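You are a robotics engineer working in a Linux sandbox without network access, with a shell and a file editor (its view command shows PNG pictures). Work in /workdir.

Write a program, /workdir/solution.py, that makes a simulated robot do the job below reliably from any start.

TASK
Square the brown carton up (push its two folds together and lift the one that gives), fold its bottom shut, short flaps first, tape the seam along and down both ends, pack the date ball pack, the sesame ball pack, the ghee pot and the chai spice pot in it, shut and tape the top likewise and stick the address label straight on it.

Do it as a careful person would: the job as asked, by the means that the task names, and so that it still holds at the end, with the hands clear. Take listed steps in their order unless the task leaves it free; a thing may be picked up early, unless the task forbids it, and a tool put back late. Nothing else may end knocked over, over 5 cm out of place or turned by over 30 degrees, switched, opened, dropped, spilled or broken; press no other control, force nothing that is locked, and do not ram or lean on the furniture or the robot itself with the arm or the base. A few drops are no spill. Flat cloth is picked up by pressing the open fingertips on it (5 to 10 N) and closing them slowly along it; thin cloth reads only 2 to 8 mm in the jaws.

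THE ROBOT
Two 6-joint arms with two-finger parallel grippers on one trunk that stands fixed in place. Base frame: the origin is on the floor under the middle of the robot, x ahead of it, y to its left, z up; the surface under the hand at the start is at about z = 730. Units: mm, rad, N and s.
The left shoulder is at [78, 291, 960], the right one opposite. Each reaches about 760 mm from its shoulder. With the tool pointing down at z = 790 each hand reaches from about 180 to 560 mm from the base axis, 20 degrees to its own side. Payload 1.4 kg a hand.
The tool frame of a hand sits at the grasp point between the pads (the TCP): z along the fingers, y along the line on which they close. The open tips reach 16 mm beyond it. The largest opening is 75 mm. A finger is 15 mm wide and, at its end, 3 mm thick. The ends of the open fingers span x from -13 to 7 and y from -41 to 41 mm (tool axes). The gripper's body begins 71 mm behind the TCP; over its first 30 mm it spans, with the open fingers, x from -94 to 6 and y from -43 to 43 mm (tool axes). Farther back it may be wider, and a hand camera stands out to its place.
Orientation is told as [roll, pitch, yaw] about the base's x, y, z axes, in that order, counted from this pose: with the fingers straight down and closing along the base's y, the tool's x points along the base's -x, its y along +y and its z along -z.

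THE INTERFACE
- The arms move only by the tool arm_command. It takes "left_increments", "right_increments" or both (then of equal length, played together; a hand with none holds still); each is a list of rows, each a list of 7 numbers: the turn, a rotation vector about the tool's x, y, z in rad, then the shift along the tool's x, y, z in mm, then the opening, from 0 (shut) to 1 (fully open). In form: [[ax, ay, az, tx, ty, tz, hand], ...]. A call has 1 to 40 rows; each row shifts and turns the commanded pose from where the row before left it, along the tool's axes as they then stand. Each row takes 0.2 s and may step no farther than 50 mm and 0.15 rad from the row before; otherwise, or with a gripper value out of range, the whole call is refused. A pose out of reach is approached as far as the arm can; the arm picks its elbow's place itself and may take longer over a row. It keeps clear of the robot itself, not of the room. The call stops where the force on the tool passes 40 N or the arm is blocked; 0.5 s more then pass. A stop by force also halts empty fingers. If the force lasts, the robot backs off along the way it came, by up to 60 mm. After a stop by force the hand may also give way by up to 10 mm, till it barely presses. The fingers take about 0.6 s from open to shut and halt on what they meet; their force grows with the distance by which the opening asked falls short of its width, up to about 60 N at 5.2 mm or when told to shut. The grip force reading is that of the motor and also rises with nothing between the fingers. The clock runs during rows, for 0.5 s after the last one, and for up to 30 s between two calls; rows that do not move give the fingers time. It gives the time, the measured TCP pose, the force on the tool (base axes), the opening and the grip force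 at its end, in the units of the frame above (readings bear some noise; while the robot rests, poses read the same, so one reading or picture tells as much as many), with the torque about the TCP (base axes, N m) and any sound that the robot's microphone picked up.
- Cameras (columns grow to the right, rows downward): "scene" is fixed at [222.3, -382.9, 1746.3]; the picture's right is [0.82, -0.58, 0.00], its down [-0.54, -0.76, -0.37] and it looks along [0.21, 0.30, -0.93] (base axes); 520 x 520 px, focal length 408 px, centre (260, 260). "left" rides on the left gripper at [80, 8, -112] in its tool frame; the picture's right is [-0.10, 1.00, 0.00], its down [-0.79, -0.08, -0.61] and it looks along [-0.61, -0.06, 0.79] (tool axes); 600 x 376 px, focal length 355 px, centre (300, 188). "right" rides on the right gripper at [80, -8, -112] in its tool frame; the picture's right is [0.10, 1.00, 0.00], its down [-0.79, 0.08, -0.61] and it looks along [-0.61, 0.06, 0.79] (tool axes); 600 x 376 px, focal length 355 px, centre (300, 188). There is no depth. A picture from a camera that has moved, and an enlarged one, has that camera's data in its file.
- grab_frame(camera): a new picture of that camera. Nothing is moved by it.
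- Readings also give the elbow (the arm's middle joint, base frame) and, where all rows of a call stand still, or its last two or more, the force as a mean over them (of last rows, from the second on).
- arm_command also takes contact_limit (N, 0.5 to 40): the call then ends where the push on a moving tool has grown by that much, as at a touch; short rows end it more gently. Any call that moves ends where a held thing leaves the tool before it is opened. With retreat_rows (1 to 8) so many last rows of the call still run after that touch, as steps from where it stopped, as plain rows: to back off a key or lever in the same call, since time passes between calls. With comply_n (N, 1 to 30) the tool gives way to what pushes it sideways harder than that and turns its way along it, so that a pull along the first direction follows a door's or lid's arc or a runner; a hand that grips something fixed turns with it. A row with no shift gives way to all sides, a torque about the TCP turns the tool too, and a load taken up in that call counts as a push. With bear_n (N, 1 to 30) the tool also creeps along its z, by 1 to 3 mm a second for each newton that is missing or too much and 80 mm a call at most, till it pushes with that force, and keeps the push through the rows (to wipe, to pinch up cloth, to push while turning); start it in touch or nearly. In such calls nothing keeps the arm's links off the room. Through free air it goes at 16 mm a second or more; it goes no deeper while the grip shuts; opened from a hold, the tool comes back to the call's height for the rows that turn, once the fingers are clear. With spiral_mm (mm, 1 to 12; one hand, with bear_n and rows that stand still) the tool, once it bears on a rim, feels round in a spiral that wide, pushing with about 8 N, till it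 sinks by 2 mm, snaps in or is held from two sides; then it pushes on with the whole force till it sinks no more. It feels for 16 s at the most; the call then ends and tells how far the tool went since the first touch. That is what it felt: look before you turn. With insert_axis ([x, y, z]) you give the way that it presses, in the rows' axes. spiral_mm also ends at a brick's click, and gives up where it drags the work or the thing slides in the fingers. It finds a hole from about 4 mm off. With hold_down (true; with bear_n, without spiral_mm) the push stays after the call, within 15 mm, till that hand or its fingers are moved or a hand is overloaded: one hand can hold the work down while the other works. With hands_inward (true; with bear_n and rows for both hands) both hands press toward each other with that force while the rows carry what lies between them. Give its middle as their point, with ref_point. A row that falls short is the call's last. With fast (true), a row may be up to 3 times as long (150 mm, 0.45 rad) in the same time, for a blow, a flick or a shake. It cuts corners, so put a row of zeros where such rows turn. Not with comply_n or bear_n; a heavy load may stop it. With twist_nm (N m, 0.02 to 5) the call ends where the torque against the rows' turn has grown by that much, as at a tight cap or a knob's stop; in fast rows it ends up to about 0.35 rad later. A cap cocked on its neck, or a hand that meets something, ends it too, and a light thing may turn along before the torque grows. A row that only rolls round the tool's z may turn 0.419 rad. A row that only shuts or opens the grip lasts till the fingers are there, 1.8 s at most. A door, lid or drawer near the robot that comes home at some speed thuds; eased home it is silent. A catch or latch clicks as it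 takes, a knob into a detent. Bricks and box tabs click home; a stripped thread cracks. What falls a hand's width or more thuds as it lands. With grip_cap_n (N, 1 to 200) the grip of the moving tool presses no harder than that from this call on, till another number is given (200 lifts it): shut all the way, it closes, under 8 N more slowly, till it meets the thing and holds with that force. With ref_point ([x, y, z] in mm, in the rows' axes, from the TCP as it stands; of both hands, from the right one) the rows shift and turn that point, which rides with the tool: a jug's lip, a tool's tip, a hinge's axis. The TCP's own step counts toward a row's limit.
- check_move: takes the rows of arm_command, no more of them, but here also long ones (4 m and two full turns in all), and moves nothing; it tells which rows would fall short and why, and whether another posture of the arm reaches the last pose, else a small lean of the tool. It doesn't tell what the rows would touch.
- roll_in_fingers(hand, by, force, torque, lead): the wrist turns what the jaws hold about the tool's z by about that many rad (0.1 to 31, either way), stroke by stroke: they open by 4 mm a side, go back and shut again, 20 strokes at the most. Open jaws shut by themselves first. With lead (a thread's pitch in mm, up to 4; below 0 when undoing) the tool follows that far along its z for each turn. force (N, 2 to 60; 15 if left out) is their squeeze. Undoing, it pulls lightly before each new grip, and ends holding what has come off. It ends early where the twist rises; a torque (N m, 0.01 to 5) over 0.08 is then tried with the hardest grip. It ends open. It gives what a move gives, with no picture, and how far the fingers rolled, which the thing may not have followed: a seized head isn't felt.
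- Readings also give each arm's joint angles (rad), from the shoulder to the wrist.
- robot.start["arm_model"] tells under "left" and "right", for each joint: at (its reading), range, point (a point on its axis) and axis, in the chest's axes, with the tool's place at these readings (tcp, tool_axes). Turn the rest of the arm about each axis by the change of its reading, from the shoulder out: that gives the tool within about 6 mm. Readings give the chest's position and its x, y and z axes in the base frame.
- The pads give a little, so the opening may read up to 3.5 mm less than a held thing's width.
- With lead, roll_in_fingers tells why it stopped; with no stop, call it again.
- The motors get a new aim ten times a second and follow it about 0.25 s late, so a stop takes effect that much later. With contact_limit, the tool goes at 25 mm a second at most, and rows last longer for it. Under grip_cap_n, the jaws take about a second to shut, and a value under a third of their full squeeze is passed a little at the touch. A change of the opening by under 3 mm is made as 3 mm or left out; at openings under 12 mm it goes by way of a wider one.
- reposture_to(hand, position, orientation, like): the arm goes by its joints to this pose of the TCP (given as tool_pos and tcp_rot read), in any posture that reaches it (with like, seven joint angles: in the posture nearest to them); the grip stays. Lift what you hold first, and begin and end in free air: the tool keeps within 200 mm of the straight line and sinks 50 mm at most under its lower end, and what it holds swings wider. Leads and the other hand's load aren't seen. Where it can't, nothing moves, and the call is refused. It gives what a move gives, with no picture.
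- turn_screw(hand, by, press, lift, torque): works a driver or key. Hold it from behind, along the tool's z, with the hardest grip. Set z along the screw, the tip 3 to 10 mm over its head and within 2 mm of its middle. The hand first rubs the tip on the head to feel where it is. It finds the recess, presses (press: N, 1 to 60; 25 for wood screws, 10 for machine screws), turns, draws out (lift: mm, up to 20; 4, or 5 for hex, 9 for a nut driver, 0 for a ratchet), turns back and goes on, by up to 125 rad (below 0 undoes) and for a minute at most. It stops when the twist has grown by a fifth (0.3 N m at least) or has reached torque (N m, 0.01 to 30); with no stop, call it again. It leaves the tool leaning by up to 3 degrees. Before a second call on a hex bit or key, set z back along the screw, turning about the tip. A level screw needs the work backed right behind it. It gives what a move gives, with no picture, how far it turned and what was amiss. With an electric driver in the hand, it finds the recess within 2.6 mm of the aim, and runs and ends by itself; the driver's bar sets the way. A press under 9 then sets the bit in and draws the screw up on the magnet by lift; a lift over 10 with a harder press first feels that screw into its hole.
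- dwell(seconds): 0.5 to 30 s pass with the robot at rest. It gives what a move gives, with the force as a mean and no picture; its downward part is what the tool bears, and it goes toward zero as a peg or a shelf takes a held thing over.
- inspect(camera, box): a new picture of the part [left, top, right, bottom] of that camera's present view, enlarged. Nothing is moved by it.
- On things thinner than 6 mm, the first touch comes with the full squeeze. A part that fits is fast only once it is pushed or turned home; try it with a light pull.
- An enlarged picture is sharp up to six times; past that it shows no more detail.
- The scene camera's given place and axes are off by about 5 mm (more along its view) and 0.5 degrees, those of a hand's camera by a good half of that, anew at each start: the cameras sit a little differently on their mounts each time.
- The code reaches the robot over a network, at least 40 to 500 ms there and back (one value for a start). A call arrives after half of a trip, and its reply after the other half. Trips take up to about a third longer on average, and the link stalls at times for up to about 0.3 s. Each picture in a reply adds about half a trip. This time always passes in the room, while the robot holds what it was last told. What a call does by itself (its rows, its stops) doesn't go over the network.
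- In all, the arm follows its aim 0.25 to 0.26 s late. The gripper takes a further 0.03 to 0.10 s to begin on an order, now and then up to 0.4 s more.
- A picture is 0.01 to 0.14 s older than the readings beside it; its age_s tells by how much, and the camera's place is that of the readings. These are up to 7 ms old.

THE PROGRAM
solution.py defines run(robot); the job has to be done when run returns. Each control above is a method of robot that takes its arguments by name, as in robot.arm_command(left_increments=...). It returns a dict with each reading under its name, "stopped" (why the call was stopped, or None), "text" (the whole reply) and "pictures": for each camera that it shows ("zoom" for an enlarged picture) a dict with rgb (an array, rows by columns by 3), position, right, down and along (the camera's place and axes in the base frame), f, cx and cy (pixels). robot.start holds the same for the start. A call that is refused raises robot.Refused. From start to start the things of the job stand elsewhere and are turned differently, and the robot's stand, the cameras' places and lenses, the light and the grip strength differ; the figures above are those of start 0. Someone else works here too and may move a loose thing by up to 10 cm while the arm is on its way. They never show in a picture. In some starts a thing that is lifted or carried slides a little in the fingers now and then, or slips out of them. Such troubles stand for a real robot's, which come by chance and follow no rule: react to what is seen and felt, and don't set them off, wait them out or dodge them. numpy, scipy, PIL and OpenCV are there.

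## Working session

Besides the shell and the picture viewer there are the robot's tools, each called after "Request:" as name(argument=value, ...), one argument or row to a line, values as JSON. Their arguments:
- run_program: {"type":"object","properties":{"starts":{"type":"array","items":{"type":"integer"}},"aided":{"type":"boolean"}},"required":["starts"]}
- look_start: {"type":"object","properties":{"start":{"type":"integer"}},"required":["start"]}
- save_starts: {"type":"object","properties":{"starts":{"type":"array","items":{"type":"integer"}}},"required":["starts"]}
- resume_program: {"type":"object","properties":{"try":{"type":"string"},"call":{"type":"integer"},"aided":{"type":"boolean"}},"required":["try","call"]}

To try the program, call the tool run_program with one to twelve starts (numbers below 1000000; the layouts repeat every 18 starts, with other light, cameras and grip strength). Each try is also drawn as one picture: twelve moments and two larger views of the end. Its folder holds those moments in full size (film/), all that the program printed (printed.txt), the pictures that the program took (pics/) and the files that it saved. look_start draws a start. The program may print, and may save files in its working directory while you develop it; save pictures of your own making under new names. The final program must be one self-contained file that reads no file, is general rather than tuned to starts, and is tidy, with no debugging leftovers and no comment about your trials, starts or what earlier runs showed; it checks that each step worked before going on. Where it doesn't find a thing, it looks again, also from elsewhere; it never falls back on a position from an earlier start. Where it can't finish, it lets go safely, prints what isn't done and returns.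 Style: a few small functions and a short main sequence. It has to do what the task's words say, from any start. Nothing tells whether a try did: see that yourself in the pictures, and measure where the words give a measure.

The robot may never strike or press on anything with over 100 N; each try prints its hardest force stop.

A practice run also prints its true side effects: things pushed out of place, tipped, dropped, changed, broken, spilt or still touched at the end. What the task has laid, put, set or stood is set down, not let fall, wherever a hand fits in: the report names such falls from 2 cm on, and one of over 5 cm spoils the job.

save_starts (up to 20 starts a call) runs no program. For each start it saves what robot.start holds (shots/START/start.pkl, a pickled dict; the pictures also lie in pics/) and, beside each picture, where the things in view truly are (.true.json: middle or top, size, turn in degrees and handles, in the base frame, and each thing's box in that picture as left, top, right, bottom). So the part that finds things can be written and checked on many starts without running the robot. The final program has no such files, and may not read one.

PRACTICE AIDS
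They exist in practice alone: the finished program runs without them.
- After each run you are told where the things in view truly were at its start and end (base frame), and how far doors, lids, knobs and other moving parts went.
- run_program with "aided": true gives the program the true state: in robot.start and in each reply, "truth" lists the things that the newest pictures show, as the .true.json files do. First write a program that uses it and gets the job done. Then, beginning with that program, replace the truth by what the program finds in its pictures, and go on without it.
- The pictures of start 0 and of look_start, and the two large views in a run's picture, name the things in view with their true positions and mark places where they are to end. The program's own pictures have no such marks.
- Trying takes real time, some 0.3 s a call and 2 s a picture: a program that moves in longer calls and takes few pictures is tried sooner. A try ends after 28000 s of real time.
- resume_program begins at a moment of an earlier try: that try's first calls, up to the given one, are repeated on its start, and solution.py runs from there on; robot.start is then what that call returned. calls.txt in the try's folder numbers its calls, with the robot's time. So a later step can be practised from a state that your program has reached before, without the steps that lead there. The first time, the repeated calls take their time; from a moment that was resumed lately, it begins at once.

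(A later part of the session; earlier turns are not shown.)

Request:
run_program(
  starts=[0,4,6,9,12,13,14,15],
  aided=true,
)

```text
start 0: the program ran to its end; ended at 908 s after 436 calls; force stops 0; side effects: post carton back bottom is still touched; post carton front bottom is still touched; post gun is still touched; picture: runs/090_start0/film.png
truly, at the start (base frame, mm): brown carton middle [407.0, -113.0, 732.0], turned -91.0 degrees; date ball pack middle [558.0, 227.0, 761.0], turned -75.0 degrees; brown carton inside top [362.0, -112.0, 808.0], turned -91.0 degrees; sesame ball pack middle [476.0, 205.0, 761.0], turned -75.0 degrees; ghee pot middle [373.0, 224.0, 763.0], turned -75.0 degrees; chai spice pot middle [396.0, 137.0, 761.0], turned -75.0 degrees; address label middle [694.0, -15.0, 805.0], turned -72.0 degrees; brown carton left bottom flap middle [323.0, -77.0, 738.0], turned to 0.0 degrees (shut 90.0, open 0.0); brown carton front bottom flap middle [318.0, -112.0, 732.0], turned to 0.0 degrees (shut 90.0, open 0.0); brown carton left wall middle [408.0, -78.0, 738.0], turned to 2.0 degrees (shut 90.0, open 0.0); brown carton back bottom flap middle [316.0, -262.0, 741.0], turned to 0.0 degrees (shut 90.0, open 0.0); brown carton back wall middle [405.0, -263.0, 741.0], turned to 178.0 degrees (shut 90.0, open 0.0); brown carton left top flap middle [493.0, -79.0, 738.0], turned to 0.0 degrees (shut 90.0, open 0.0); brown carton front top flap middle [496.0, -115.0, 732.0], turned to 0.0 degrees (shut 90.0, open 0.0); order board middle [461.0, 201.0, 736.0], turned -75.0 degrees; brown carton back top flap middle [493.0, -265.0, 741.0], turned to 0.0 degrees (shut 90.0, open 0.0)
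truly, at the end (base frame, mm): brown carton middle [396.0, -171.0, 856.0], turned -43.0 degrees; date ball pack middle [558.0, 227.0, 761.0], turned -75.0 degrees; brown carton inside top [449.0, -115.0, 901.0], turned -43.0 degrees; sesame ball pack middle [476.0, 205.0, 761.0], turned -75.0 degrees; address label middle [694.0, -15.0, 805.0], turned -72.0 degrees; brown carton left bottom flap middle [397.0, -68.0, 904.0], turned to 89.3 degrees (shut 90.0, open 0.0); red tape gun middle [334.0, -499.0, 804.0], turned 19.0 degrees; brown carton back bottom flap middle [481.0, -90.0, 920.0], turned to 70.9 degrees (shut 90.0, open 0.0); brown carton front bottom flap middle [422.0, -144.0, 916.0], turned to 76.3 degrees (shut 90.0, open 0.0); brown carton left wall middle [370.0, -40.0, 856.0], turned to 87.5 degrees (shut 90.0, open 0.0); brown carton back wall middle [506.0, -64.0, 856.0], turned to 92.5 degrees (shut 90.0, open 0.0); brown carton right bottom flap middle [506.0, -167.0, 900.0], turned to 94.3 degrees (shut 90.0, open 0.0); brown carton left top flap middle [370.0, -41.0, 772.0], turned to 0.9 degrees (shut 90.0, open 0.0); brown carton back top flap middle [506.0, -64.0, 768.0], turned to -0.0 degrees (shut 90.0, open 0.0); brown carton right wall middle [532.0, -194.0, 856.0], turned to 87.5 degrees (shut 90.0, open 0.0); brown carton front top flap middle [397.0, -170.0, 768.0], turned to 2.5 degrees (shut 90.0, open 0.0)
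truly, parts that move: brown carton left bottom flap turns from 90 (shut) to 0 (open) degrees: 0 at the start, 0 to 104.3 on the way, 89.3 at the end; brown carton front bottom flap turns from 90 (shut) to 0 (open) degrees: 0 at the start, -3.6 to 90.6 on the way, 76.3 at the end; brown carton left wall turns from 90 (shut) to 0 (open) degrees: 2 at the start, 2 to 135 on the way, 87.5 at the end; brown carton back bottom flap turns from 90 (shut) to 0 (open) degrees: 0 at the start, -3.4 to 90.3 on the way, 70.9 at the end; brown carton back wall turns from 90 (shut) to 0 (open) degrees: 178 at the start, 45 to 178 on the way, 92.5 at the end; brown carton left top flap turns from 90 (shut) to 0 (open) degrees: 0 at the start, 0 to 3.4 on the way, 0.9 at the end; brown carton front top flap turns from 90 (shut) to 0 (open) degrees: 0 at the start, 0 to 10.7 on the way, 2.5 at the end; brown carton back top flap turns from 90 (shut) to 0 (open) degrees: 0 at the start, -2.1 to 7.4 on the way, -0 at the end
  FAILED a hand is held up ['tape_seam:1522', 'follow:739'] step 15

start 4: the program ran to its end; ended at 1423 s after 816 calls; force stops 0; side effects: post carton left top is still touched; post carton back top is still touched; post carton front top is still touched; picture: runs/090_start4/film.png
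truly, at the start (base frame, mm): brown carton middle [423.0, -140.0, 732.0], turned -67.0 degrees; date ball pack middle [316.0, 216.0, 761.0], turned 68.0 degrees; brown carton inside top [383.0, -157.0, 808.0], turned -67.0 degrees; sesame ball pack middle [395.0, 184.0, 761.0], turned 68.0 degrees; ghee pot middle [466.0, 106.0, 763.0], turned 68.0 degrees; chai spice pot middle [500.0, 190.0, 761.0], turned 68.0 degrees; address label middle [636.0, -29.0, 805.0], turned -90.0 degrees; brown carton left bottom flap middle [332.0, -141.0, 738.0], turned to 0.0 degrees (shut 90.0, open 0.0); brown carton front bottom flap middle [342.0, -175.0, 732.0], turned to 0.0 degrees (shut 90.0, open 0.0); brown carton left wall middle [409.0, -107.0, 738.0], turned to 2.0 degrees (shut 90.0, open 0.0); brown carton left top flap middle [487.0, -74.0, 738.0], turned to 0.0 degrees (shut 90.0, open 0.0); brown carton front top flap middle [505.0, -104.0, 732.0], turned to 0.0 degrees (shut 90.0, open 0.0); brown carton back bottom flap middle [401.0, -313.0, 741.0], turned to 0.0 degrees (shut 90.0, open 0.0); brown carton back wall middle [483.0, -277.0, 741.0], turned to 178.0 degrees (shut 90.0, open 0.0); brown carton back top flap middle [565.0, -242.0, 741.0], turned to 0.0 degrees (shut 90.0, open 0.0); order board middle [409.0, 178.0, 736.0], turned 68.0 degrees
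truly, at the end (base frame, mm): brown carton middle [513.0, -48.0, 782.0], turned -49.0 degrees; date ball pack middle [417.0, -104.0, 756.0], turned -47.0 degrees; ghee pot middle [415.0, -102.0, 796.0], turned 71.0 degrees; address label middle [636.0, -29.0, 805.0], turned -90.0 degrees; brown carton left top flap middle [410.0, -44.0, 830.0], turned to 88.5 degrees (shut 90.0, open 0.0); brown carton back top flap middle [406.0, -149.0, 871.0], turned to 8.9 degrees (shut 90.0, open 0.0); brown carton left wall middle [384.0, -16.0, 782.0], turned to 87.5 degrees (shut 90.0, open 0.0); brown carton front top flap middle [513.0, -48.0, 871.0], turned to 0.2 degrees (shut 90.0, open 0.0); brown carton back wall middle [401.0, -153.0, 782.0], turned to 92.5 degrees (shut 90.0, open 0.0); brown carton front bottom flap middle [485.0, -73.0, 732.0], turned to 90.0 degrees (shut 90.0, open 0.0); brown carton right top flap middle [505.0, -158.0, 824.0], turned to 97.1 degrees (shut 90.0, open 0.0); brown carton back bottom flap middle [430.0, -128.0, 732.0], turned to 90.0 degrees (shut 90.0, open 0.0); brown carton right bottom flap middle [504.0, -158.0, 735.0], turned to 89.7 degrees (shut 90.0, open 0.0); brown carton right wall middle [531.0, -185.0, 782.0], turned to 87.5 degrees (shut 90.0, open 0.0); order board middle [409.0, 178.0, 736.0], turned 68.0 degrees; label feeder middle [662.0, -29.0, 767.0], turned -90.0 degrees
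truly, parts that move: brown carton left bottom flap turns from 90 (shut) to 0 (open) degrees: 0 at the start, 0 to 103.7 on the way, 89.7 at the end; brown carton front bottom flap turns from 90 (shut) to 0 (open) degrees: 0 at the start, -4 to 90.7 on the way, 90 at the end; brown carton left wall turns from 90 (shut) to 0 (open) degrees: 2 at the start, 2 to 135 on the way, 87.5 at the end; brown carton left top flap turns from 90 (shut) to 0 (open) degrees: 0 at the start, 0 to 97.9 on the way, 88.5 at the end; brown carton front top flap turns from 90 (shut) to 0 (open) degrees: 0 at the start, 0 to 5.6 on the way, 0.2 at the end; brown carton back bottom flap turns from 90 (shut) to 0 (open) degrees: 0 at the start, -3.9 to 90.3 on the way, 90 at the end; brown carton back wall turns from 90 (shut) to 0 (open) degrees: 178 at the start, 45 to 178 on the way, 92.5 at the end; brown carton back top flap turns from 90 (shut) to 0 (open) degrees: 0 at the start, -2.3 to 18.7 on the way, 8.9 at the end
  FAILED a hand is held up ['fold_near_flap:1344', 'follow:739'] step 26

start 6: the program ran to its end; ended at 913 s after 462 calls; force stops 0; side effects: post carton back bottom is still touched; post carton front bottom is still touched; post gun is still touched; picture: runs/090_start6/film.png
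truly, at the start (base frame, mm): date ball pack middle [455.0, 229.0, 761.0], turned -12.0 degrees; brown carton inside top [306.0, -179.0, 808.0], turned -81.0 degrees; sesame ball pack middle [437.0, 146.0, 761.0], turned -12.0 degrees; ghee pot middle [373.0, 62.0, 763.0], turned -12.0 degrees; chai spice pot middle [462.0, 43.0, 761.0], turned -12.0 degrees; address label middle [635.0, -10.0, 805.0], turned -70.0 degrees; brown carton left wall middle [344.0, -137.0, 738.0], turned to 2.0 degrees (shut 90.0, open 0.0); brown carton left top flap middle [428.0, -123.0, 738.0], turned to 0.0 degrees (shut 90.0, open 0.0); brown carton left bottom flap middle [261.0, -151.0, 738.0], turned to 0.0 degrees (shut 90.0, open 0.0); brown carton front top flap middle [438.0, -157.0, 732.0], turned to 0.0 degrees (shut 90.0, open 0.0); brown carton front bottom flap middle [262.0, -187.0, 732.0], turned to 0.0 degrees (shut 90.0, open 0.0); brown carton back wall middle [375.0, -320.0, 741.0], turned to 178.0 degrees (shut 90.0, open 0.0); brown carton back top flap middle [462.0, -305.0, 741.0], turned to 0.0 degrees (shut 90.0, open 0.0); brown carton back bottom flap middle [287.0, -334.0, 741.0], turned to 0.0 degrees (shut 90.0, open 0.0); brown carton right wall middle [381.0, -355.0, 734.0], turned to 2.0 degrees (shut 90.0, open 0.0); brown carton right top flap middle [464.0, -340.0, 734.0], turned to -0.0 degrees (shut 90.0, open 0.0)
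truly, at the end (base frame, mm): brown carton middle [373.0, -244.0, 856.0], turned -53.0 degrees; date ball pack middle [455.0, 229.0, 761.0], turned -12.0 degrees; brown carton inside top [434.0, -197.0, 901.0], turned -53.0 degrees; sesame ball pack middle [437.0, 146.0, 761.0], turned -12.0 degrees; ghee pot middle [373.0, 62.0, 763.0], turned -12.0 degrees; address label middle [635.0, -10.0, 805.0], turned -70.0 degrees; brown carton left bottom flap middle [389.0, -140.0, 904.0], turned to 88.7 degrees (shut 90.0, open 0.0); red tape gun middle [305.0, -513.0, 805.0], turned 19.0 degrees; brown carton front bottom flap middle [401.0, -222.0, 920.0], turned to 70.9 degrees (shut 90.0, open 0.0); brown carton back bottom flap middle [467.0, -175.0, 917.0], turned to 74.7 degrees (shut 90.0, open 0.0); brown carton left wall middle [367.0, -109.0, 856.0], turned to 89.1 degrees (shut 90.0, open 0.0); brown carton back wall middle [496.0, -153.0, 856.0], turned to 90.9 degrees (shut 90.0, open 0.0); brown carton right bottom flap middle [479.0, -257.0, 901.0], turned to 94.0 degrees (shut 90.0, open 0.0); brown carton right wall middle [502.0, -287.0, 856.0], turned to 89.1 degrees (shut 90.0, open 0.0); brown carton front top flap middle [372.0, -244.0, 768.0], turned to -0.3 degrees (shut 90.0, open 0.0); brown carton right top flap middle [501.0, -287.0, 772.0], turned to 1.4 degrees (shut 90.0, open 0.0)
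truly, parts that move: brown carton left wall turns from 90 (shut) to 0 (open) degrees: 2 at the start, 2 to 135 on the way, 89.1 at the end; brown carton left top flap turns from 90 (shut) to 0 (open) degrees: 0 at the start, 0 to 1.3 on the way, 0.9 at the end; brown carton left bottom flap turns from 90 (shut) to 0 (open) degrees: 0 at the start, 0 to 105.4 on the way, 88.7 at the end; brown carton front top flap turns from 90 (shut) to 0 (open) degrees: 0 at the start, -2.2 to 7.2 on the way, -0.3 at the end; brown carton front bottom flap turns from 90 (shut) to 0 (open) degrees: 0 at the start, -1 to 90.5 on the way, 70.9 at the end; brown carton back wall turns from 90 (shut) to 0 (open) degrees: 178 at the start, 45 to 178 on the way, 90.9 at the end; brown carton back top flap turns from 90 (shut) to 0 (open) degrees: 0 at the start, 0 to 10.3 on the way, 0.7 at the end; brown carton back bottom flap turns from 90 (shut) to 0 (open) degrees: 0 at the start, -3.2 to 90 on the way, 74.7 at the end
  FAILED a hand is held up ['tape_seam:1522', 'follow:739'] step 15

start 9: the program ran to its end; ended at 234 s after 97 calls; force stops 0; side effects: post gun is still touched; picture: runs/090_start9/film.png
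truly, at the start (base frame, mm): brown carton middle [411.0, -243.0, 732.0], turned -75.0 degrees; date ball pack middle [329.0, 112.0, 761.0], turned 102.0 degrees; brown carton inside top [368.0, -255.0, 808.0], turned -75.0 degrees; sesame ball pack middle [412.0, 130.0, 761.0], turned 102.0 degrees; ghee pot middle [515.0, 107.0, 763.0], turned 102.0 degrees; chai spice pot middle [495.0, 195.0, 761.0], turned 102.0 degrees; address label middle [679.0, -27.0, 805.0], turned -90.0 degrees; brown carton left bottom flap middle [320.0, -232.0, 738.0], turned to 0.0 degrees (shut 90.0, open 0.0); brown carton left wall middle [402.0, -209.0, 738.0], turned to 2.0 degrees (shut 90.0, open 0.0); brown carton front bottom flap middle [325.0, -266.0, 732.0], turned to 0.0 degrees (shut 90.0, open 0.0); brown carton left top flap middle [484.0, -187.0, 738.0], turned to 0.0 degrees (shut 90.0, open 0.0); brown carton front top flap middle [497.0, -220.0, 732.0], turned to 0.0 degrees (shut 90.0, open 0.0); brown carton back bottom flap middle [365.0, -411.0, 741.0], turned to 0.0 degrees (shut 90.0, open 0.0); brown carton back wall middle [450.0, -388.0, 741.0], turned to 178.0 degrees (shut 90.0, open 0.0); order board middle [427.0, 134.0, 736.0], turned 102.0 degrees; brown carton right bottom flap middle [378.0, -444.0, 734.0], turned to -0.0 degrees (shut 90.0, open 0.0)
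truly, at the end (base frame, mm): brown carton middle [411.0, -243.0, 732.0], turned -75.0 degrees; date ball pack middle [329.0, 112.0, 761.0], turned 102.0 degrees; address label middle [679.0, -27.0, 805.0], turned -90.0 degrees; red tape gun middle [394.0, -638.0, 759.0], turned 8.0 degrees; brown carton right bottom flap middle [378.0, -444.0, 734.0], turned to -0.0 degrees (shut 90.0, open 0.0); brown carton right wall middle [460.0, -422.0, 734.0], turned to 2.0 degrees (shut 90.0, open 0.0); brown carton back bottom flap middle [365.0, -411.0, 741.0], turned to 0.0 degrees (shut 90.0, open 0.0); brown carton back wall middle [450.0, -388.0, 741.0], turned to 178.0 degrees (shut 90.0, open 0.0); brown carton right top flap middle [542.0, -399.0, 734.0], turned to -0.0 degrees (shut 90.0, open 0.0); brown carton back top flap middle [536.0, -365.0, 741.0], turned to 0.0 degrees (shut 90.0, open 0.0); order board middle [427.0, 134.0, 736.0], turned 102.0 degrees; brown carton front bottom flap middle [325.0, -266.0, 732.0], turned to 0.0 degrees (shut 90.0, open 0.0); brown carton left bottom flap middle [320.0, -232.0, 738.0], turned to 0.0 degrees (shut 90.0, open 0.0)
truly, parts that move: brown carton left bottom flap turns from 90 (shut) to 0 (open) degrees: 0 at the start, 0 to 0 on the way, 0 at the end; brown carton left wall turns from 90 (shut) to 0 (open) degrees: 2 at the start, 2 to 2 on the way, 2 at the end; brown carton front bottom flap turns from 90 (shut) to 0 (open) degrees: 0 at the start, 0 to 0 on the way, 0 at the end; brown carton left top flap turns from 90 (shut) to 0 (open) degrees: 0 at the start, 0 to 0 on the way, 0 at the end; brown carton front top flap turns from 90 (shut) to 0 (open) degrees: 0 at the start, 0 to 0 on the way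, 0 at the end; brown carton back bottom flap turns from 90 (shut) to 0 (open) degrees: 0 at the start, 0 to 0 on the way, 0 at the end; brown carton back wall turns from 90 (shut) to 0 (open) degrees: 178 at the start, 178 to 178 on the way, 178 at the end; brown carton right bottom flap turns from 90 (shut) to 0 (open) degrees: -0 at the start, -0 to -0 on the way, -0 at the end
  FAILED a hand is held up ['clear_gun:1428', 'place_gun:1414', 'follow:739'] step 1

start 12: the program ran to its end; ended at 423 s after 200 calls; force stops 0; side effects: post carton back is still touched; post carton left bottom is still touched; picture: runs/090_start12/film.png
truly, at the start (base frame, mm): date ball pack middle [545.0, 310.0, 761.0], turned -17.0 degrees; brown carton inside top [459.0, -127.0, 808.0], turned -97.0 degrees; sesame ball pack middle [520.0, 229.0, 761.0], turned -17.0 degrees; ghee pot middle [448.0, 152.0, 763.0], turned -17.0 degrees; chai spice pot middle [534.0, 125.0, 761.0], turned -17.0 degrees; address label middle [716.0, 37.0, 805.0], turned -78.0 degrees; brown carton left bottom flap middle [423.0, -87.0, 738.0], turned to 0.0 degrees (shut 90.0, open 0.0); brown carton front bottom flap middle [415.0, -122.0, 732.0], turned to 0.0 degrees (shut 90.0, open 0.0); brown carton back bottom flap middle [396.0, -270.0, 741.0], turned to 0.0 degrees (shut 90.0, open 0.0); brown carton left wall middle [507.0, -98.0, 738.0], turned to 2.0 degrees (shut 90.0, open 0.0); brown carton back wall middle [484.0, -281.0, 741.0], turned to 178.0 degrees (shut 90.0, open 0.0); brown carton left top flap middle [591.0, -108.0, 738.0], turned to 0.0 degrees (shut 90.0, open 0.0); brown carton front top flap middle [591.0, -143.0, 732.0], turned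 to 0.0 degrees (shut 90.0, open 0.0); brown carton back top flap middle [573.0, -292.0, 741.0], turned to 0.0 degrees (shut 90.0, open 0.0); order board middle [515.0, 214.0, 736.0], turned -17.0 degrees
truly, at the end (base frame, mm): date ball pack middle [545.0, 310.0, 761.0], turned -17.0 degrees; sesame ball pack middle [520.0, 229.0, 761.0], turned -17.0 degrees; ghee pot middle [448.0, 152.0, 763.0], turned -17.0 degrees; chai spice pot middle [534.0, 125.0, 761.0], turned -17.0 degrees; address label middle [716.0, 37.0, 805.0], turned -78.0 degrees; brown carton left bottom flap middle [325.0, -56.0, 808.0], turned to 49.5 degrees (shut 90.0, open 0.0); brown carton back wall middle [422.0, -108.0, 885.0], turned to 91.2 degrees (shut 90.0, open 0.0); brown carton left wall middle [381.0, -3.0, 809.0], turned to 88.8 degrees (shut 90.0, open 0.0); brown carton back bottom flap middle [339.0, -141.0, 885.0], turned to 0.0 degrees (shut 90.0, open 0.0); brown carton back top flap middle [505.0, -76.0, 885.0], turned to 0.0 degrees (shut 90.0, open 0.0); brown carton front bottom flap middle [338.0, -138.0, 732.0], turned to 0.1 degrees (shut 90.0, open 0.0); brown carton right wall middle [462.0, -211.0, 809.0], turned to 88.8 degrees (shut 90.0, open 0.0); brown carton right bottom flap middle [383.0, -242.0, 808.0], turned to -0.0 degrees (shut 90.0, open 0.0); brown carton left top flap middle [460.0, 28.0, 809.0], turned to 0.0 degrees (shut 90.0, open 0.0); brown carton front top flap middle [504.0, -73.0, 732.0], turned to 0.3 degrees (shut 90.0, open 0.0); red tape gun middle [452.0, -442.0, 759.0], turned 34.0 degrees
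truly, parts that move: brown carton left bottom flap turns from 90 (shut) to 0 (open) degrees: 0 at the start, 0 to 49.5 on the way, 49.5 at the end; brown carton front bottom flap turns from 90 (shut) to 0 (open) degrees: 0 at the start, -0.4 to 0.1 on the way, 0.1 at the end; brown carton back bottom flap turns from 90 (shut) to 0 (open) degrees: 0 at the start, 0 to 0 on the way, 0 at the end; brown carton left wall turns from 90 (shut) to 0 (open) degrees: 2 at the start, 2 to 135 on the way, 88.8 at the end; brown carton back wall turns from 90 (shut) to 0 (open) degrees: 178 at the start, 45 to 178 on the way, 91.2 at the end; brown carton left top flap turns from 90 (shut) to 0 (open) degrees: 0 at the start, 0 to 0 on the way, 0 at the end; brown carton front top flap turns from 90 (shut) to 0 (open) degrees: 0 at the start, 0 to 0.3 on the way, 0.3 at the end; brown carton back top flap turns from 90 (shut) to 0 (open) degrees: 0 at the start, 0 to 0 on the way, 0 at the end
  FAILED a hand is held up ['crease_short_flap:1291', 'follow:739'] step 6

start 13: the program ran to its end; ended at 600 s after 240 calls; force stops 0; side effects: none; picture: runs/090_start13/film.png
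truly, at the start (base frame, mm): brown carton middle [442.0, -160.0, 732.0], turned -64.0 degrees; date ball pack middle [489.0, 282.0, 761.0], turned -15.0 degrees; brown carton inside top [402.0, -180.0, 808.0], turned -64.0 degrees; sesame ball pack middle [467.0, 200.0, 761.0], turned -15.0 degrees; ghee pot middle [399.0, 119.0, 763.0], turned -15.0 degrees; chai spice pot middle [486.0, 96.0, 761.0], turned -15.0 degrees; address label middle [648.0, -33.0, 805.0], turned -97.0 degrees; brown carton left bottom flap middle [350.0, -166.0, 738.0], turned to 0.0 degrees (shut 90.0, open 0.0); brown carton front bottom flap middle [362.0, -199.0, 732.0], turned to 0.0 degrees (shut 90.0, open 0.0); brown carton left wall middle [427.0, -129.0, 738.0], turned to 2.0 degrees (shut 90.0, open 0.0); brown carton left top flap middle [503.0, -92.0, 738.0], turned to 0.0 degrees (shut 90.0, open 0.0); brown carton back bottom flap middle [427.0, -334.0, 741.0], turned to 0.0 degrees (shut 90.0, open 0.0); brown carton front top flap middle [522.0, -122.0, 732.0], turned to 0.0 degrees (shut 90.0, open 0.0); brown carton back wall middle [507.0, -295.0, 741.0], turned to 178.0 degrees (shut 90.0, open 0.0); brown carton back top flap middle [587.0, -257.0, 741.0], turned to 0.0 degrees (shut 90.0, open 0.0); order board middle [464.0, 185.0, 736.0], turned -15.0 degrees
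truly, at the end (base frame, mm): brown carton middle [395.0, -158.0, 732.0], turned -55.0 degrees; date ball pack middle [489.0, 282.0, 761.0], turned -15.0 degrees; sesame ball pack middle [467.0, 200.0, 761.0], turned -15.0 degrees; ghee pot middle [399.0, 119.0, 763.0], turned -15.0 degrees; chai spice pot middle [486.0, 96.0, 761.0], turned -15.0 degrees; address label middle [648.0, -33.0, 805.0], turned -97.0 degrees; order board middle [464.0, 185.0, 736.0], turned -15.0 degrees
truly, parts that move: brown carton left bottom flap turns from 90 (shut) to 0 (open) degrees: 0 at the start, 0 to 2.1 on the way, 1.4 at the end; brown carton front bottom flap turns from 90 (shut) to 0 (open) degrees: 0 at the start, 0 to 0.2 on the way, 0.2 at the end; brown carton left wall turns from 90 (shut) to 0 (open) degrees: 2 at the start, 2 to 135 on the way, 55 at the end; brown carton left top flap turns from 90 (shut) to 0 (open) degrees: 0 at the start, 0 to 1.9 on the way, 1.4 at the end; brown carton back bottom flap turns from 90 (shut) to 0 (open) degrees: 0 at the start, 0 to 0 on the way, 0 at the end; brown carton front top flap turns from 90 (shut) to 0 (open) degrees: 0 at the start, 0 to 0 on the way, 0 at the end; brown carton back wall turns from 90 (shut) to 0 (open) degrees: 178 at the start, 45 to 178 on the way, 125 at the end; brown carton back top flap turns from 90 (shut) to 0 (open) degrees: 0 at the start, 0 to 0 on the way, 0 at the end
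  FAILED the carton does not stay in its place ['crease_short_flap:1288', 'approach:877'] step 6

start 14: the program ran to its end; ended at 630 s after 270 calls; force stops 0; side effects: none; picture: runs/090_start14/film.png
truly, at the start (base frame, mm): brown carton middle [504.0, -93.0, 732.0], turned -77.0 degrees; date ball pack middle [522.0, 321.0, 761.0], turned -16.0 degrees; brown carton inside top [461.0, -103.0, 808.0], turned -77.0 degrees; sesame ball pack middle [499.0, 239.0, 761.0], turned -16.0 degrees; ghee pot middle [429.0, 161.0, 763.0], turned -16.0 degrees; chai spice pot middle [516.0, 136.0, 761.0], turned -16.0 degrees; address label middle [694.0, 30.0, 805.0], turned -79.0 degrees; order board middle [495.0, 225.0, 736.0], turned -16.0 degrees; brown carton left bottom flap middle [414.0, -78.0, 738.0], turned to 0.0 degrees (shut 90.0, open 0.0); brown carton front bottom flap middle [418.0, -113.0, 732.0], turned to 0.0 degrees (shut 90.0, open 0.0); brown carton left wall middle [496.0, -59.0, 738.0], turned to 2.0 degrees (shut 90.0, open 0.0); brown carton back bottom flap middle [452.0, -259.0, 741.0], turned to 0.0 degrees (shut 90.0, open 0.0); brown carton left top flap middle [579.0, -39.0, 738.0], turned to 0.0 degrees (shut 90.0, open 0.0); brown carton back wall middle [539.0, -239.0, 741.0], turned to 178.0 degrees (shut 90.0, open 0.0); brown carton front top flap middle [591.0, -73.0, 732.0], turned to 0.0 degrees (shut 90.0, open 0.0); label feeder middle [720.0, 35.0, 767.0], turned -79.0 degrees
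truly, at the end (base frame, mm): brown carton middle [454.0, -86.0, 732.0], turned -71.0 degrees; date ball pack middle [522.0, 321.0, 761.0], turned -16.0 degrees; sesame ball pack middle [499.0, 240.0, 761.0], turned -16.0 degrees; ghee pot middle [429.0, 161.0, 763.0], turned -16.0 degrees; chai spice pot middle [516.0, 136.0, 761.0], turned -16.0 degrees; address label middle [694.0, 30.0, 805.0], turned -79.0 degrees; order board middle [495.0, 225.0, 736.0], turned -16.0 degrees
truly, parts that move: brown carton left bottom flap turns from 90 (shut) to 0 (open) degrees: 0 at the start, 0 to 1.8 on the way, 1.5 at the end; brown carton front bottom flap turns from 90 (shut) to 0 (open) degrees: 0 at the start, 0 to 0.4 on the way, 0 at the end; brown carton left wall turns from 90 (shut) to 0 (open) degrees: 2 at the start, 2 to 135 on the way, 57.8 at the end; brown carton back bottom flap turns from 90 (shut) to 0 (open) degrees: 0 at the start, 0 to 0 on the way, 0 at the end; brown carton left top flap turns from 90 (shut) to 0 (open) degrees: 0 at the start, 0 to 1.5 on the way, 1.4 at the end; brown carton back wall turns from 90 (shut) to 0 (open) degrees: 178 at the start, 45 to 178 on the way, 122.2 at the end; brown carton front top flap turns from 90 (shut) to 0 (open) degrees: 0 at the start, 0 to 0.2 on the way, 0.2 at the end; brown carton back top flap turns from 90 (shut) to 0 (open) degrees: 0 at the start, 0 to 0 on the way, 0 at the end
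  FAILED the carton does not stay in its place ['crease_short_flap:1288', 'approach:877'] step 7

start 15: the program ran to its end; ended at 1244 s after 597 calls; force stops 0; side effects: none; picture: runs/090_start15/film.png
truly, at the start (base frame, mm): date ball pack middle [400.0, 287.0, 761.0], turned 41.0 degrees; brown carton inside top [440.0, -116.0, 808.0], turned -89.0 degrees; sesame ball pack middle [455.0, 223.0, 761.0], turned 41.0 degrees; ghee pot middle [483.0, 121.0, 763.0], turned 41.0 degrees; chai spice pot middle [551.0, 180.0, 761.0], turned 41.0 degrees; address label middle [718.0, 19.0, 805.0], turned -75.0 degrees; brown carton left bottom flap middle [399.0, -82.0, 738.0], turned to 0.0 degrees (shut 90.0, open 0.0); brown carton front bottom flap middle [396.0, -117.0, 732.0], turned to 0.0 degrees (shut 90.0, open 0.0); brown carton back bottom flap middle [398.0, -267.0, 741.0], turned to 0.0 degrees (shut 90.0, open 0.0); brown carton left wall middle [484.0, -80.0, 738.0], turned to 2.0 degrees (shut 90.0, open 0.0); brown carton back wall middle [487.0, -265.0, 741.0], turned to 178.0 degrees (shut 90.0, open 0.0); brown carton left top flap middle [569.0, -79.0, 738.0], turned to 0.0 degrees (shut 90.0, open 0.0); brown carton front top flap middle [573.0, -114.0, 732.0], turned to 0.0 degrees (shut 90.0, open 0.0); brown carton back top flap middle [576.0, -264.0, 741.0], turned to 0.0 degrees (shut 90.0, open 0.0); order board middle [465.0, 211.0, 736.0], turned 41.0 degrees
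truly, at the end (base frame, mm): brown carton middle [508.0, -28.0, 782.0], turned -43.0 degrees; date ball pack middle [400.0, 287.0, 761.0], turned 41.0 degrees; brown carton inside top [456.0, -84.0, 738.0], turned -43.0 degrees; sesame ball pack middle [455.0, 223.0, 761.0], turned 41.0 degrees; ghee pot middle [483.0, 121.0, 763.0], turned 41.0 degrees; chai spice pot middle [551.0, 180.0, 761.0], turned 41.0 degrees; address label middle [718.0, 19.0, 805.0], turned -75.0 degrees; order board middle [465.0, 211.0, 736.0], turned 41.0 degrees; brown carton left top flap middle [377.0, -9.0, 867.0], turned to 0.8 degrees (shut 90.0, open 0.0)
truly, parts that move: brown carton left bottom flap turns from 90 (shut) to 0 (open) degrees: 0 at the start, 0 to 103.5 on the way, 89.8 at the end; brown carton front bottom flap turns from 90 (shut) to 0 (open) degrees: 0 at the start, -3.3 to 90.7 on the way, 90.1 at the end; brown carton back bottom flap turns from 90 (shut) to 0 (open) degrees: 0 at the start, -3.1 to 90.4 on the way, 90 at the end; brown carton left wall turns from 90 (shut) to 0 (open) degrees: 2 at the start, 2 to 135 on the way, 87.5 at the end; brown carton back wall turns from 90 (shut) to 0 (open) degrees: 178 at the start, 45 to 178 on the way, 92.5 at the end; brown carton left top flap turns from 90 (shut) to 0 (open) degrees: 0 at the start, 0 to 5.4 on the way, 0.8 at the end; brown carton front top flap turns from 90 (shut) to 0 (open) degrees: 0 at the start, -2 to 3.6 on the way, 1.1 at the end; brown carton back top flap turns from 90 (shut) to 0 (open) degrees: 0 at the start, -1.1 to 4.3 on the way, 0.2 at the end
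  FAILED the date ball pack does not stay in its place ['pack:1588', 'approach:877'] step 19
```

```bash
cd /workdir; for s in 0 6 4 9 12; do echo "=== $s"; tail -n 9 runs/090_start$s/log.txt | cut -c1-200; done
```

```text
=== 0
  !! 432 stopped in row 7 (left hand): the arm was blocked (hand on something outside); the commanded pose is now the measured one
  !! 433 stopped in row 22 (left hand): the arm was blocked (hand on something outside); the commanded pose is now the measured one
  !! 434 stopped in row 22 (left hand): the arm was blocked (hand on something outside); the commanded pose is now the measured one
  !! 435 stopped in row 22 (left hand): the arm was blocked (hand on something outside); the commanded pose is now the measured one
  FAILED a hand is held up ['tape_seam:1522', 'follow:739'] step 15
    435  l [416.  -68.9 931.9] e [0. 0. 0.] [0. 0. 0.] F [0.1 0.  0. ] o 45.8
    435  r [ 481.  -497.8  769.2] e [-44.7  -6.1 -79.8] [-2.9 13.2 -0.1] F [-3.7  0.1 14.2] o 21.8
#15 tape @411 t908 cpu 5 m 0.15 s 24 g 32  rips 0 snaps 0
  T 436 s15 c[ 451 -118  856] d[-10   5   0] r[ 0  0 -2] w87.5 up[89 94 76 71] dn[1 ? ? -0]
=== 6
  !! 458 stopped in row 8 (left hand): the arm was blocked (hand on something outside); the commanded pose is now the measured one
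  !! 459 stopped in row 23 (left hand): the arm was blocked (hand on something outside); the commanded pose is now the measured one
  !! 460 stopped in row 23 (left hand): the arm was blocked (hand on something outside); the commanded pose is now the measured one
  !! 461 stopped in row 23 (left hand): the arm was blocked (hand on something outside); the commanded pose is now the measured one
  FAILED a hand is held up ['tape_seam:1522', 'follow:739'] step 15
    461  l [ 395.3 -157.6  933. ] e [0. 0. 0.] [0. 0. 0.] F [-0.  -0.   0.1] o 46.6
    461  r [ 451.3 -514.2  771.4] e [-39.5  -3.4 -77.6] [-2.8 12.7  0.1] F [-4.9 -0.4 15. ] o 21.8
#15 tape @438 t913 cpu 6 m 0.22 s 26 g 38  rips 0 snaps 0
  T 462 s15 c[ 434 -198  856] d[-6 -4  0] r[0 0 0] w89.1 up[89 94 71 74] dn[1 ? ? ?]
=== 4
  FAILED a hand is held up ['fold_near_flap:1344', 'follow:739'] step 26
    815  l [418.1 -26.3 837.6] e [0. 0. 0.] [0. 0. 0.] F [-0.1  0.1  0.2] o 61.9
    815  r [360.9 -93.  892.6] e [0. 0. 0.] [0. 0. 0.] F [-0.   0.1 -0. ] o 65.8
#26 fold the near flap @786 t1423 cpu 2 m 0.21 s -0r[361 -90 889] g 24 
  T 816 s26 c[ 457 -100  782] d[-9 -3  0] r[0 0 1] w87.5 up[88 97 9 0] dn[90 ? 90 90]
       date  [ 24  33 -26] y1 t0
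       sesam [ 27 -39 -26] y-3 t0
       ghee  [27 33 14] y29 t0
       chai  [ 32 -32  12] y5 t0
=== 9
#0 find the things @0 t193 cpu 31 m 0.16 s 999 g 19 
  T 81 s0 [('', ([411.0, -243.0, 732.0], -75.0))]
  see 86 tape g sure 2.2 [ 418 -580  759   -3] moved [ 2  2  0 -2]
  !! 91 stopped in row 3 (right hand): the held thing left the tool; the commanded pose is now the measured one
  FAILED a hand is held up ['clear_gun:1428', 'place_gun:1414', 'follow:739'] step 1
    96  l [281.8 406.5 973.1] e [-0.3 -0.5 -0.4] [0.  0.1 0.3] F [ 0.1 -0.2 -0.2] o 0.0
    96  r [ 397.8 -663.5  795.3] e [ 18.4 -18.4  26.3] [-4.5 -4.9  1. ] F [ -1.6  -0.4 -17.4] o 0.0
#1 clear gun @81 t233 cpu 2 m 0.24 s 999 g 47 
  T 97 s1 [('', ([411.0, -243.0, 732.0], -75.0))]
=== 12
  see 171 carton sure 1.8 [ 418 -111  809  109] moved [  8 -11   0   0]
#5 lay ready @150 t372 cpu 11 m 0.18 s 9 g 34 
  see 181 carton sure 1.3 [ 420 -116  809  109] moved [ 2 -6  0  0]
  T 181  c[ 418 -109  806] d[ 8  0 -3] r[4 2 0] w80.8 up[0 -0 0 0] dn[0 ? 0 0]
  FAILED a hand is held up ['crease_short_flap:1291', 'follow:739'] step 6
    199  l [307.  -72.1 802.9] e [ 11.2 -11.7  13.9] [-2.7 -3.4  0.1] F [ 4.  -3.7 -0.3] o 0.0
    199  r [ 433.6 -145.1  887.6] e [ 0.5  8.4 -0.4] [ 1.2 -0.2  0. ] F [ -1.9   3.9 -18.8] o 52.7
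#6 crease left @172 t422 cpu 6 m 0.19 s 2 g 25 
  T 200 s6 c[ 422 -107  808] d[ 9 -4 -1] r[1 0 3] w88.8 up[50 -0 0 0] dn[0 ? 0 0]
```

```bash
cd /workdir && for s in 13 14; do echo "=== $s"; sed -n '/#1 /,$p' runs/090_start$s/log.txt | cut -c1-170 | head -32; done; echo === 15;  tail -n 18 runs/090_start15/log.txt | cut -c1-200
```

```text
=== 13
#1 clear gun @80 t239 cpu 3 m 0.28 s 999 g 45 
  T 100 s1 [('', ([442.0, -160.0, 732.0], -64.0))]
  see 107 carton sure 2.0 [ 473 -226  740   26] moved [1 0 0 0]
  T 107  [('', ([442.0, -160.0, 732.0], -64.0)), ('left', 2.0)]
  see 146 carton sure 2.2 [ 480 -250  740   24] moved [  6 -24   0  -2] best 10 86 of [134, 90, 130, 102, 84, 102, 170, 164, 157, 183, 250, 207]
  T 146  [('', ([452.0, -179.0, 732.0], -67.0))]
#2 square the carton @100 t335 cpu 11 m 0.18 s 27 g 37 
  see 152 tape g sure 2.2 [ 482 -557  759   -2] moved [4 0 0 1]
#3 turn gun @147 t380 cpu 3 m 0.22 s 999 g 47 
  T 172 s3 c[ 454 -184  809] d[ 1 -4  0] r[ 2  0 -1] w85.8 up[0 -0 0 0] dn[? -0 ? ?]
#4 choose @172 t380 cpu 1 m 9.00 s 999 g 999 
  see 179 carton sure 1.3 [ 455 -187  809  114] moved [ 4 -1  0 -1]
  T 179  c[ 454 -185  808] d[ 3  0 -1] r[1 1 0] w85.8 up[0 -0 ? 0] dn[1 -0 ? ?]
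  see 191 carton sure 1.8 [ 419 -148  809  107] moved [  9 -28   0  -2]
#5 lay ready @172 t423 cpu 10 m 0.20 s 9 g 28 
  see 201 carton sure 1.2 [ 422 -160  809  108] moved [  4 -12   0   1]
  T 201  c[ 420 -132  806] d[27 -6 -3] r[ 6  1 -1] w71.4 up[1 -0 0 0] dn[? -0 ? 0]
  see 208 carton sure 0.8 [ 431 -177  809  110] moved [  8 -18   0   1] NOT FOUND
  T 208  c[ 423 -142  805] d[17 -6 -4] r[7 1 1] w68.3 up[1 -0 0 0] dn[? -0 ? 0]
  see 213 carton sure 1.5 [ 429 -175  809  112] moved [  6 -16   0   3]
  see 221 carton sure 0.7 [ 434 -220  809  113] moved [  6 -44   0   2] NOT FOUND
  T 221  c[ 430 -161  792] d[ 13  -6 -17] r[9 7 0] w55.8 up[2 -0 0 0] dn[1 ? ? 0]
  see 225 carton sure 1.4 [ 435 -220  809  112] moved [  6 -45   0   1]
  see 234 carton sure 0.8 [ 428 -246  809  128] moved [ -7 -26   0  15] NOT FOUND
  T 234  c[ 417 -196  792] d[ 29   8 -17] r[ 8  8 13] w55.3 up[1 -0 0 0] dn[1 ? ? 0]
  see 239 carton sure 1.4 [ 432 -247  809  126] moved [ -3 -27   0  14]
  FAILED the carton does not stay in its place ['crease_short_flap:1288', 'approach:877'] step 6
    239  l [283.4 403.7 966.4] e [ 1.4  0.1 -3.6] [-0.4  0.1 -0.2] F [-0.2  0.3  2.5] o 0.0
    239  r [ -32.7 -528.2  970.6] e [-0.9 -1.1  0.6] [ 0.1 -0.   0.3] F [ 0.1 -0.1 -0.6] o 52.8
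#6 crease left @192 t596 cpu 33 m 0.20 s 999 g 21 
=== 14
#1 clear gun @80 t253 cpu 3 m 0.22 s 999 g 44 
  T 100 s1 [('', ([504.0, -93.0, 732.0], -77.0))]
  see 107 carton sure 2.4 [ 521 -158  740   14] moved [1 0 0 0]
  T 107  [('', ([504.0, -93.0, 732.0], -77.0)), ('left', 2.0)]
  see 146 carton sure 2.5 [ 527 -180  740    9] moved [  6 -22   0  -4] best 10 86 of [132, 126, 129, 110, 130, 133, 143, 156, 177, 183, 202, 173]
  T 146  [('', ([516.0, -114.0, 732.0], -80.0))]
#2 square the carton @100 t344 cpu 12 m 0.01r[ 510 -359  972] s 15 g 36 <<<
  see 152 tape g sure 1.3 [ 525 -476  759   -4] moved [1 0 0 0]
#3 turn gun @147 t382 cpu 3 m 0.29 s 999 g 45 
  T 166 s3 c[ 518 -118  810] d[-7 -1  1] r[2 0 1] w86.5 up[? -0 0 0] dn[? -0 ? 0]
#4 choose @166 t382 cpu 1 m 9.00 s 999 g 999 
  see 173 carton sure 1.9 [ 516 -114  809  101] moved [ 0 -3  0  1]
  T 173  c[ 517 -119  808] d[-5  0 -1] r[1 0 0] w86.5 up[0 -0 ? 0] dn[0 -0 ? ?]
  see 185 carton sure 2.3 [ 436 -126  809  101] moved [ 26 -26   0  -8]
#5 lay ready @166 t424 cpu 9 m 0.20 s 7 g 27 
  see 194 carton sure 1.2 [ 438 -132  809  103] moved [ 2 -6  0  2]
  T 194  c[ 434 -113  803] d[19 -1 -6] r[ 6  2 -1] w67.8 up[0 -0 0 0] dn[0 -0 ? 0]
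#6 crease left @186 t518 cpu 7 m 0.20 s -4l[357 -88 789] g 25 
  see 239 carton sure 0.9 [ 483 -168  809  112] moved [ 46 -36   0   9] NOT FOUND
  T 239  c[ 474 -143  787] d[-19 -33 -22] r[14  6  7] w47.9 up[2 -0 0 0] dn[? ? ? 0]
  see 242 carton sure 1.6 [ 483 -183  809  112] moved [ 46 -51   0   9]
  see 249 carton sure 1.5 [448 -96 809 112] moved [-36  87   0   0]
  T 249  c[ 474 -147  783] d[-58  -6 -26] r[9 7 0] w47.9 up[2 -0 ? 0] dn[1 ? ? 0]
  see 256 carton sure 0.9 [ 475 -153  809  112] moved [ 28 -57   0   0] NOT FOUND
  T 256  c[ 469 -127  796] d[-37  -8 -13] r[10  5 -4] w57.7 up[2 1 0 0] dn[? ? ? 0]
  see 259 carton sure 2.0 [ 473 -154  809  110] moved [ 26 -58   0  -2]
  see 266 carton sure 0.6 [ 488 -268  809   89] moved [  14 -114    0  -22] NOT FOUND
  T 266  c[ 471 -135  793] d[ 19  -5 -16] r[ 4  2 -1] w57.8 up[2 1 ? 0] dn[1 -0 ? 0]
  see 269 carton sure 2.1 [ 473 -154  809  110] moved [0 0 0 0]
  FAILED the carton does not stay in its place ['crease_short_flap:1288', 'approach:877'] step 7
    269  l [285.9 406.4 970.6] e [3.9 2.8 0.6] [ 0.1 -0.  -0.4] F [-0.1 -0.3 -0.9] o 52.9
    269  r [ -32.2 -525.6  967.8] e [-0.4  1.5 -2.2] [ 0.1 -0.3  0.2] F [0.1 0.1 1.8] o 0.0
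=== 15
#16 look @538 t1118 cpu 1 m 9.00 s 999 g 999 
  see 546 carton sure 1.6 [ 444 -100  856  137] moved [2 3 0 0]
  T 546  c[442 -95 856] d[ 5 -1  0] r[0 0 0] w87.5 up[90 96 ? 90] dn[1 -0 ? 0]
  see 567 carton sure 2.1 [457 -92 782 138] moved [7 8 0 2]
#17 turn over @539 t1191 cpu 13 m 0.18 s 8 g 23 
#18 straighten @568 t1191 cpu 0 m 9.00 s 999 g 999 
  see 573 date b sure -0.5 [458 219 761  40] moved [ 56 -64   0   0] true-seen [-58  68   0] 1 NOT FOUND
  see 575 date b sure 2.0 [403 284 761  41] moved [0 1 0 0] true-seen [-3  3  0] 0
  see 580 date b sure -0.5 [459 219 761  40] moved [ 56 -65   0   0] true-seen [-59  68   0] 1 NOT FOUND
  see 582 date b sure 2.0 [403 284 761  41] moved [0 0 0 0] true-seen [-3  3  0] 0
  see 587 date b sure -0.5 [458 219 761  40] moved [ 56 -66   0   0] true-seen [-58  68   0] 1 NOT FOUND
  see 589 date b sure 2.0 [403 284 761  41] moved [0 0 0 0] true-seen [-3  3  0] 0
  see 594 date b sure -0.5 [459 219 761  40] moved [ 56 -65   0   0] true-seen [-59  68   0] 1 NOT FOUND
  see 596 date b sure 2.0 [403 284 761  41] moved [0 0 0 0] true-seen [-3  3  0] 0
  FAILED the date ball pack does not stay in its place ['pack:1588', 'approach:877'] step 19
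    596  l [284.  405.3 968.7] e [ 1.9  1.8 -1.3] [-0.   0.2  0.2] F [ 0.1 -0.1  0.7] o 61.6
    596  r [ -28.8 -527.2  970.3] e [ 2.9 -0.1  0.3] [-0.2 -0.2  0.3] F [-0.3  0.2 -0.1] o 0.0
#19 date ball pack @568 t1242 cpu 17 m 0.18 s 999 g 44 
```

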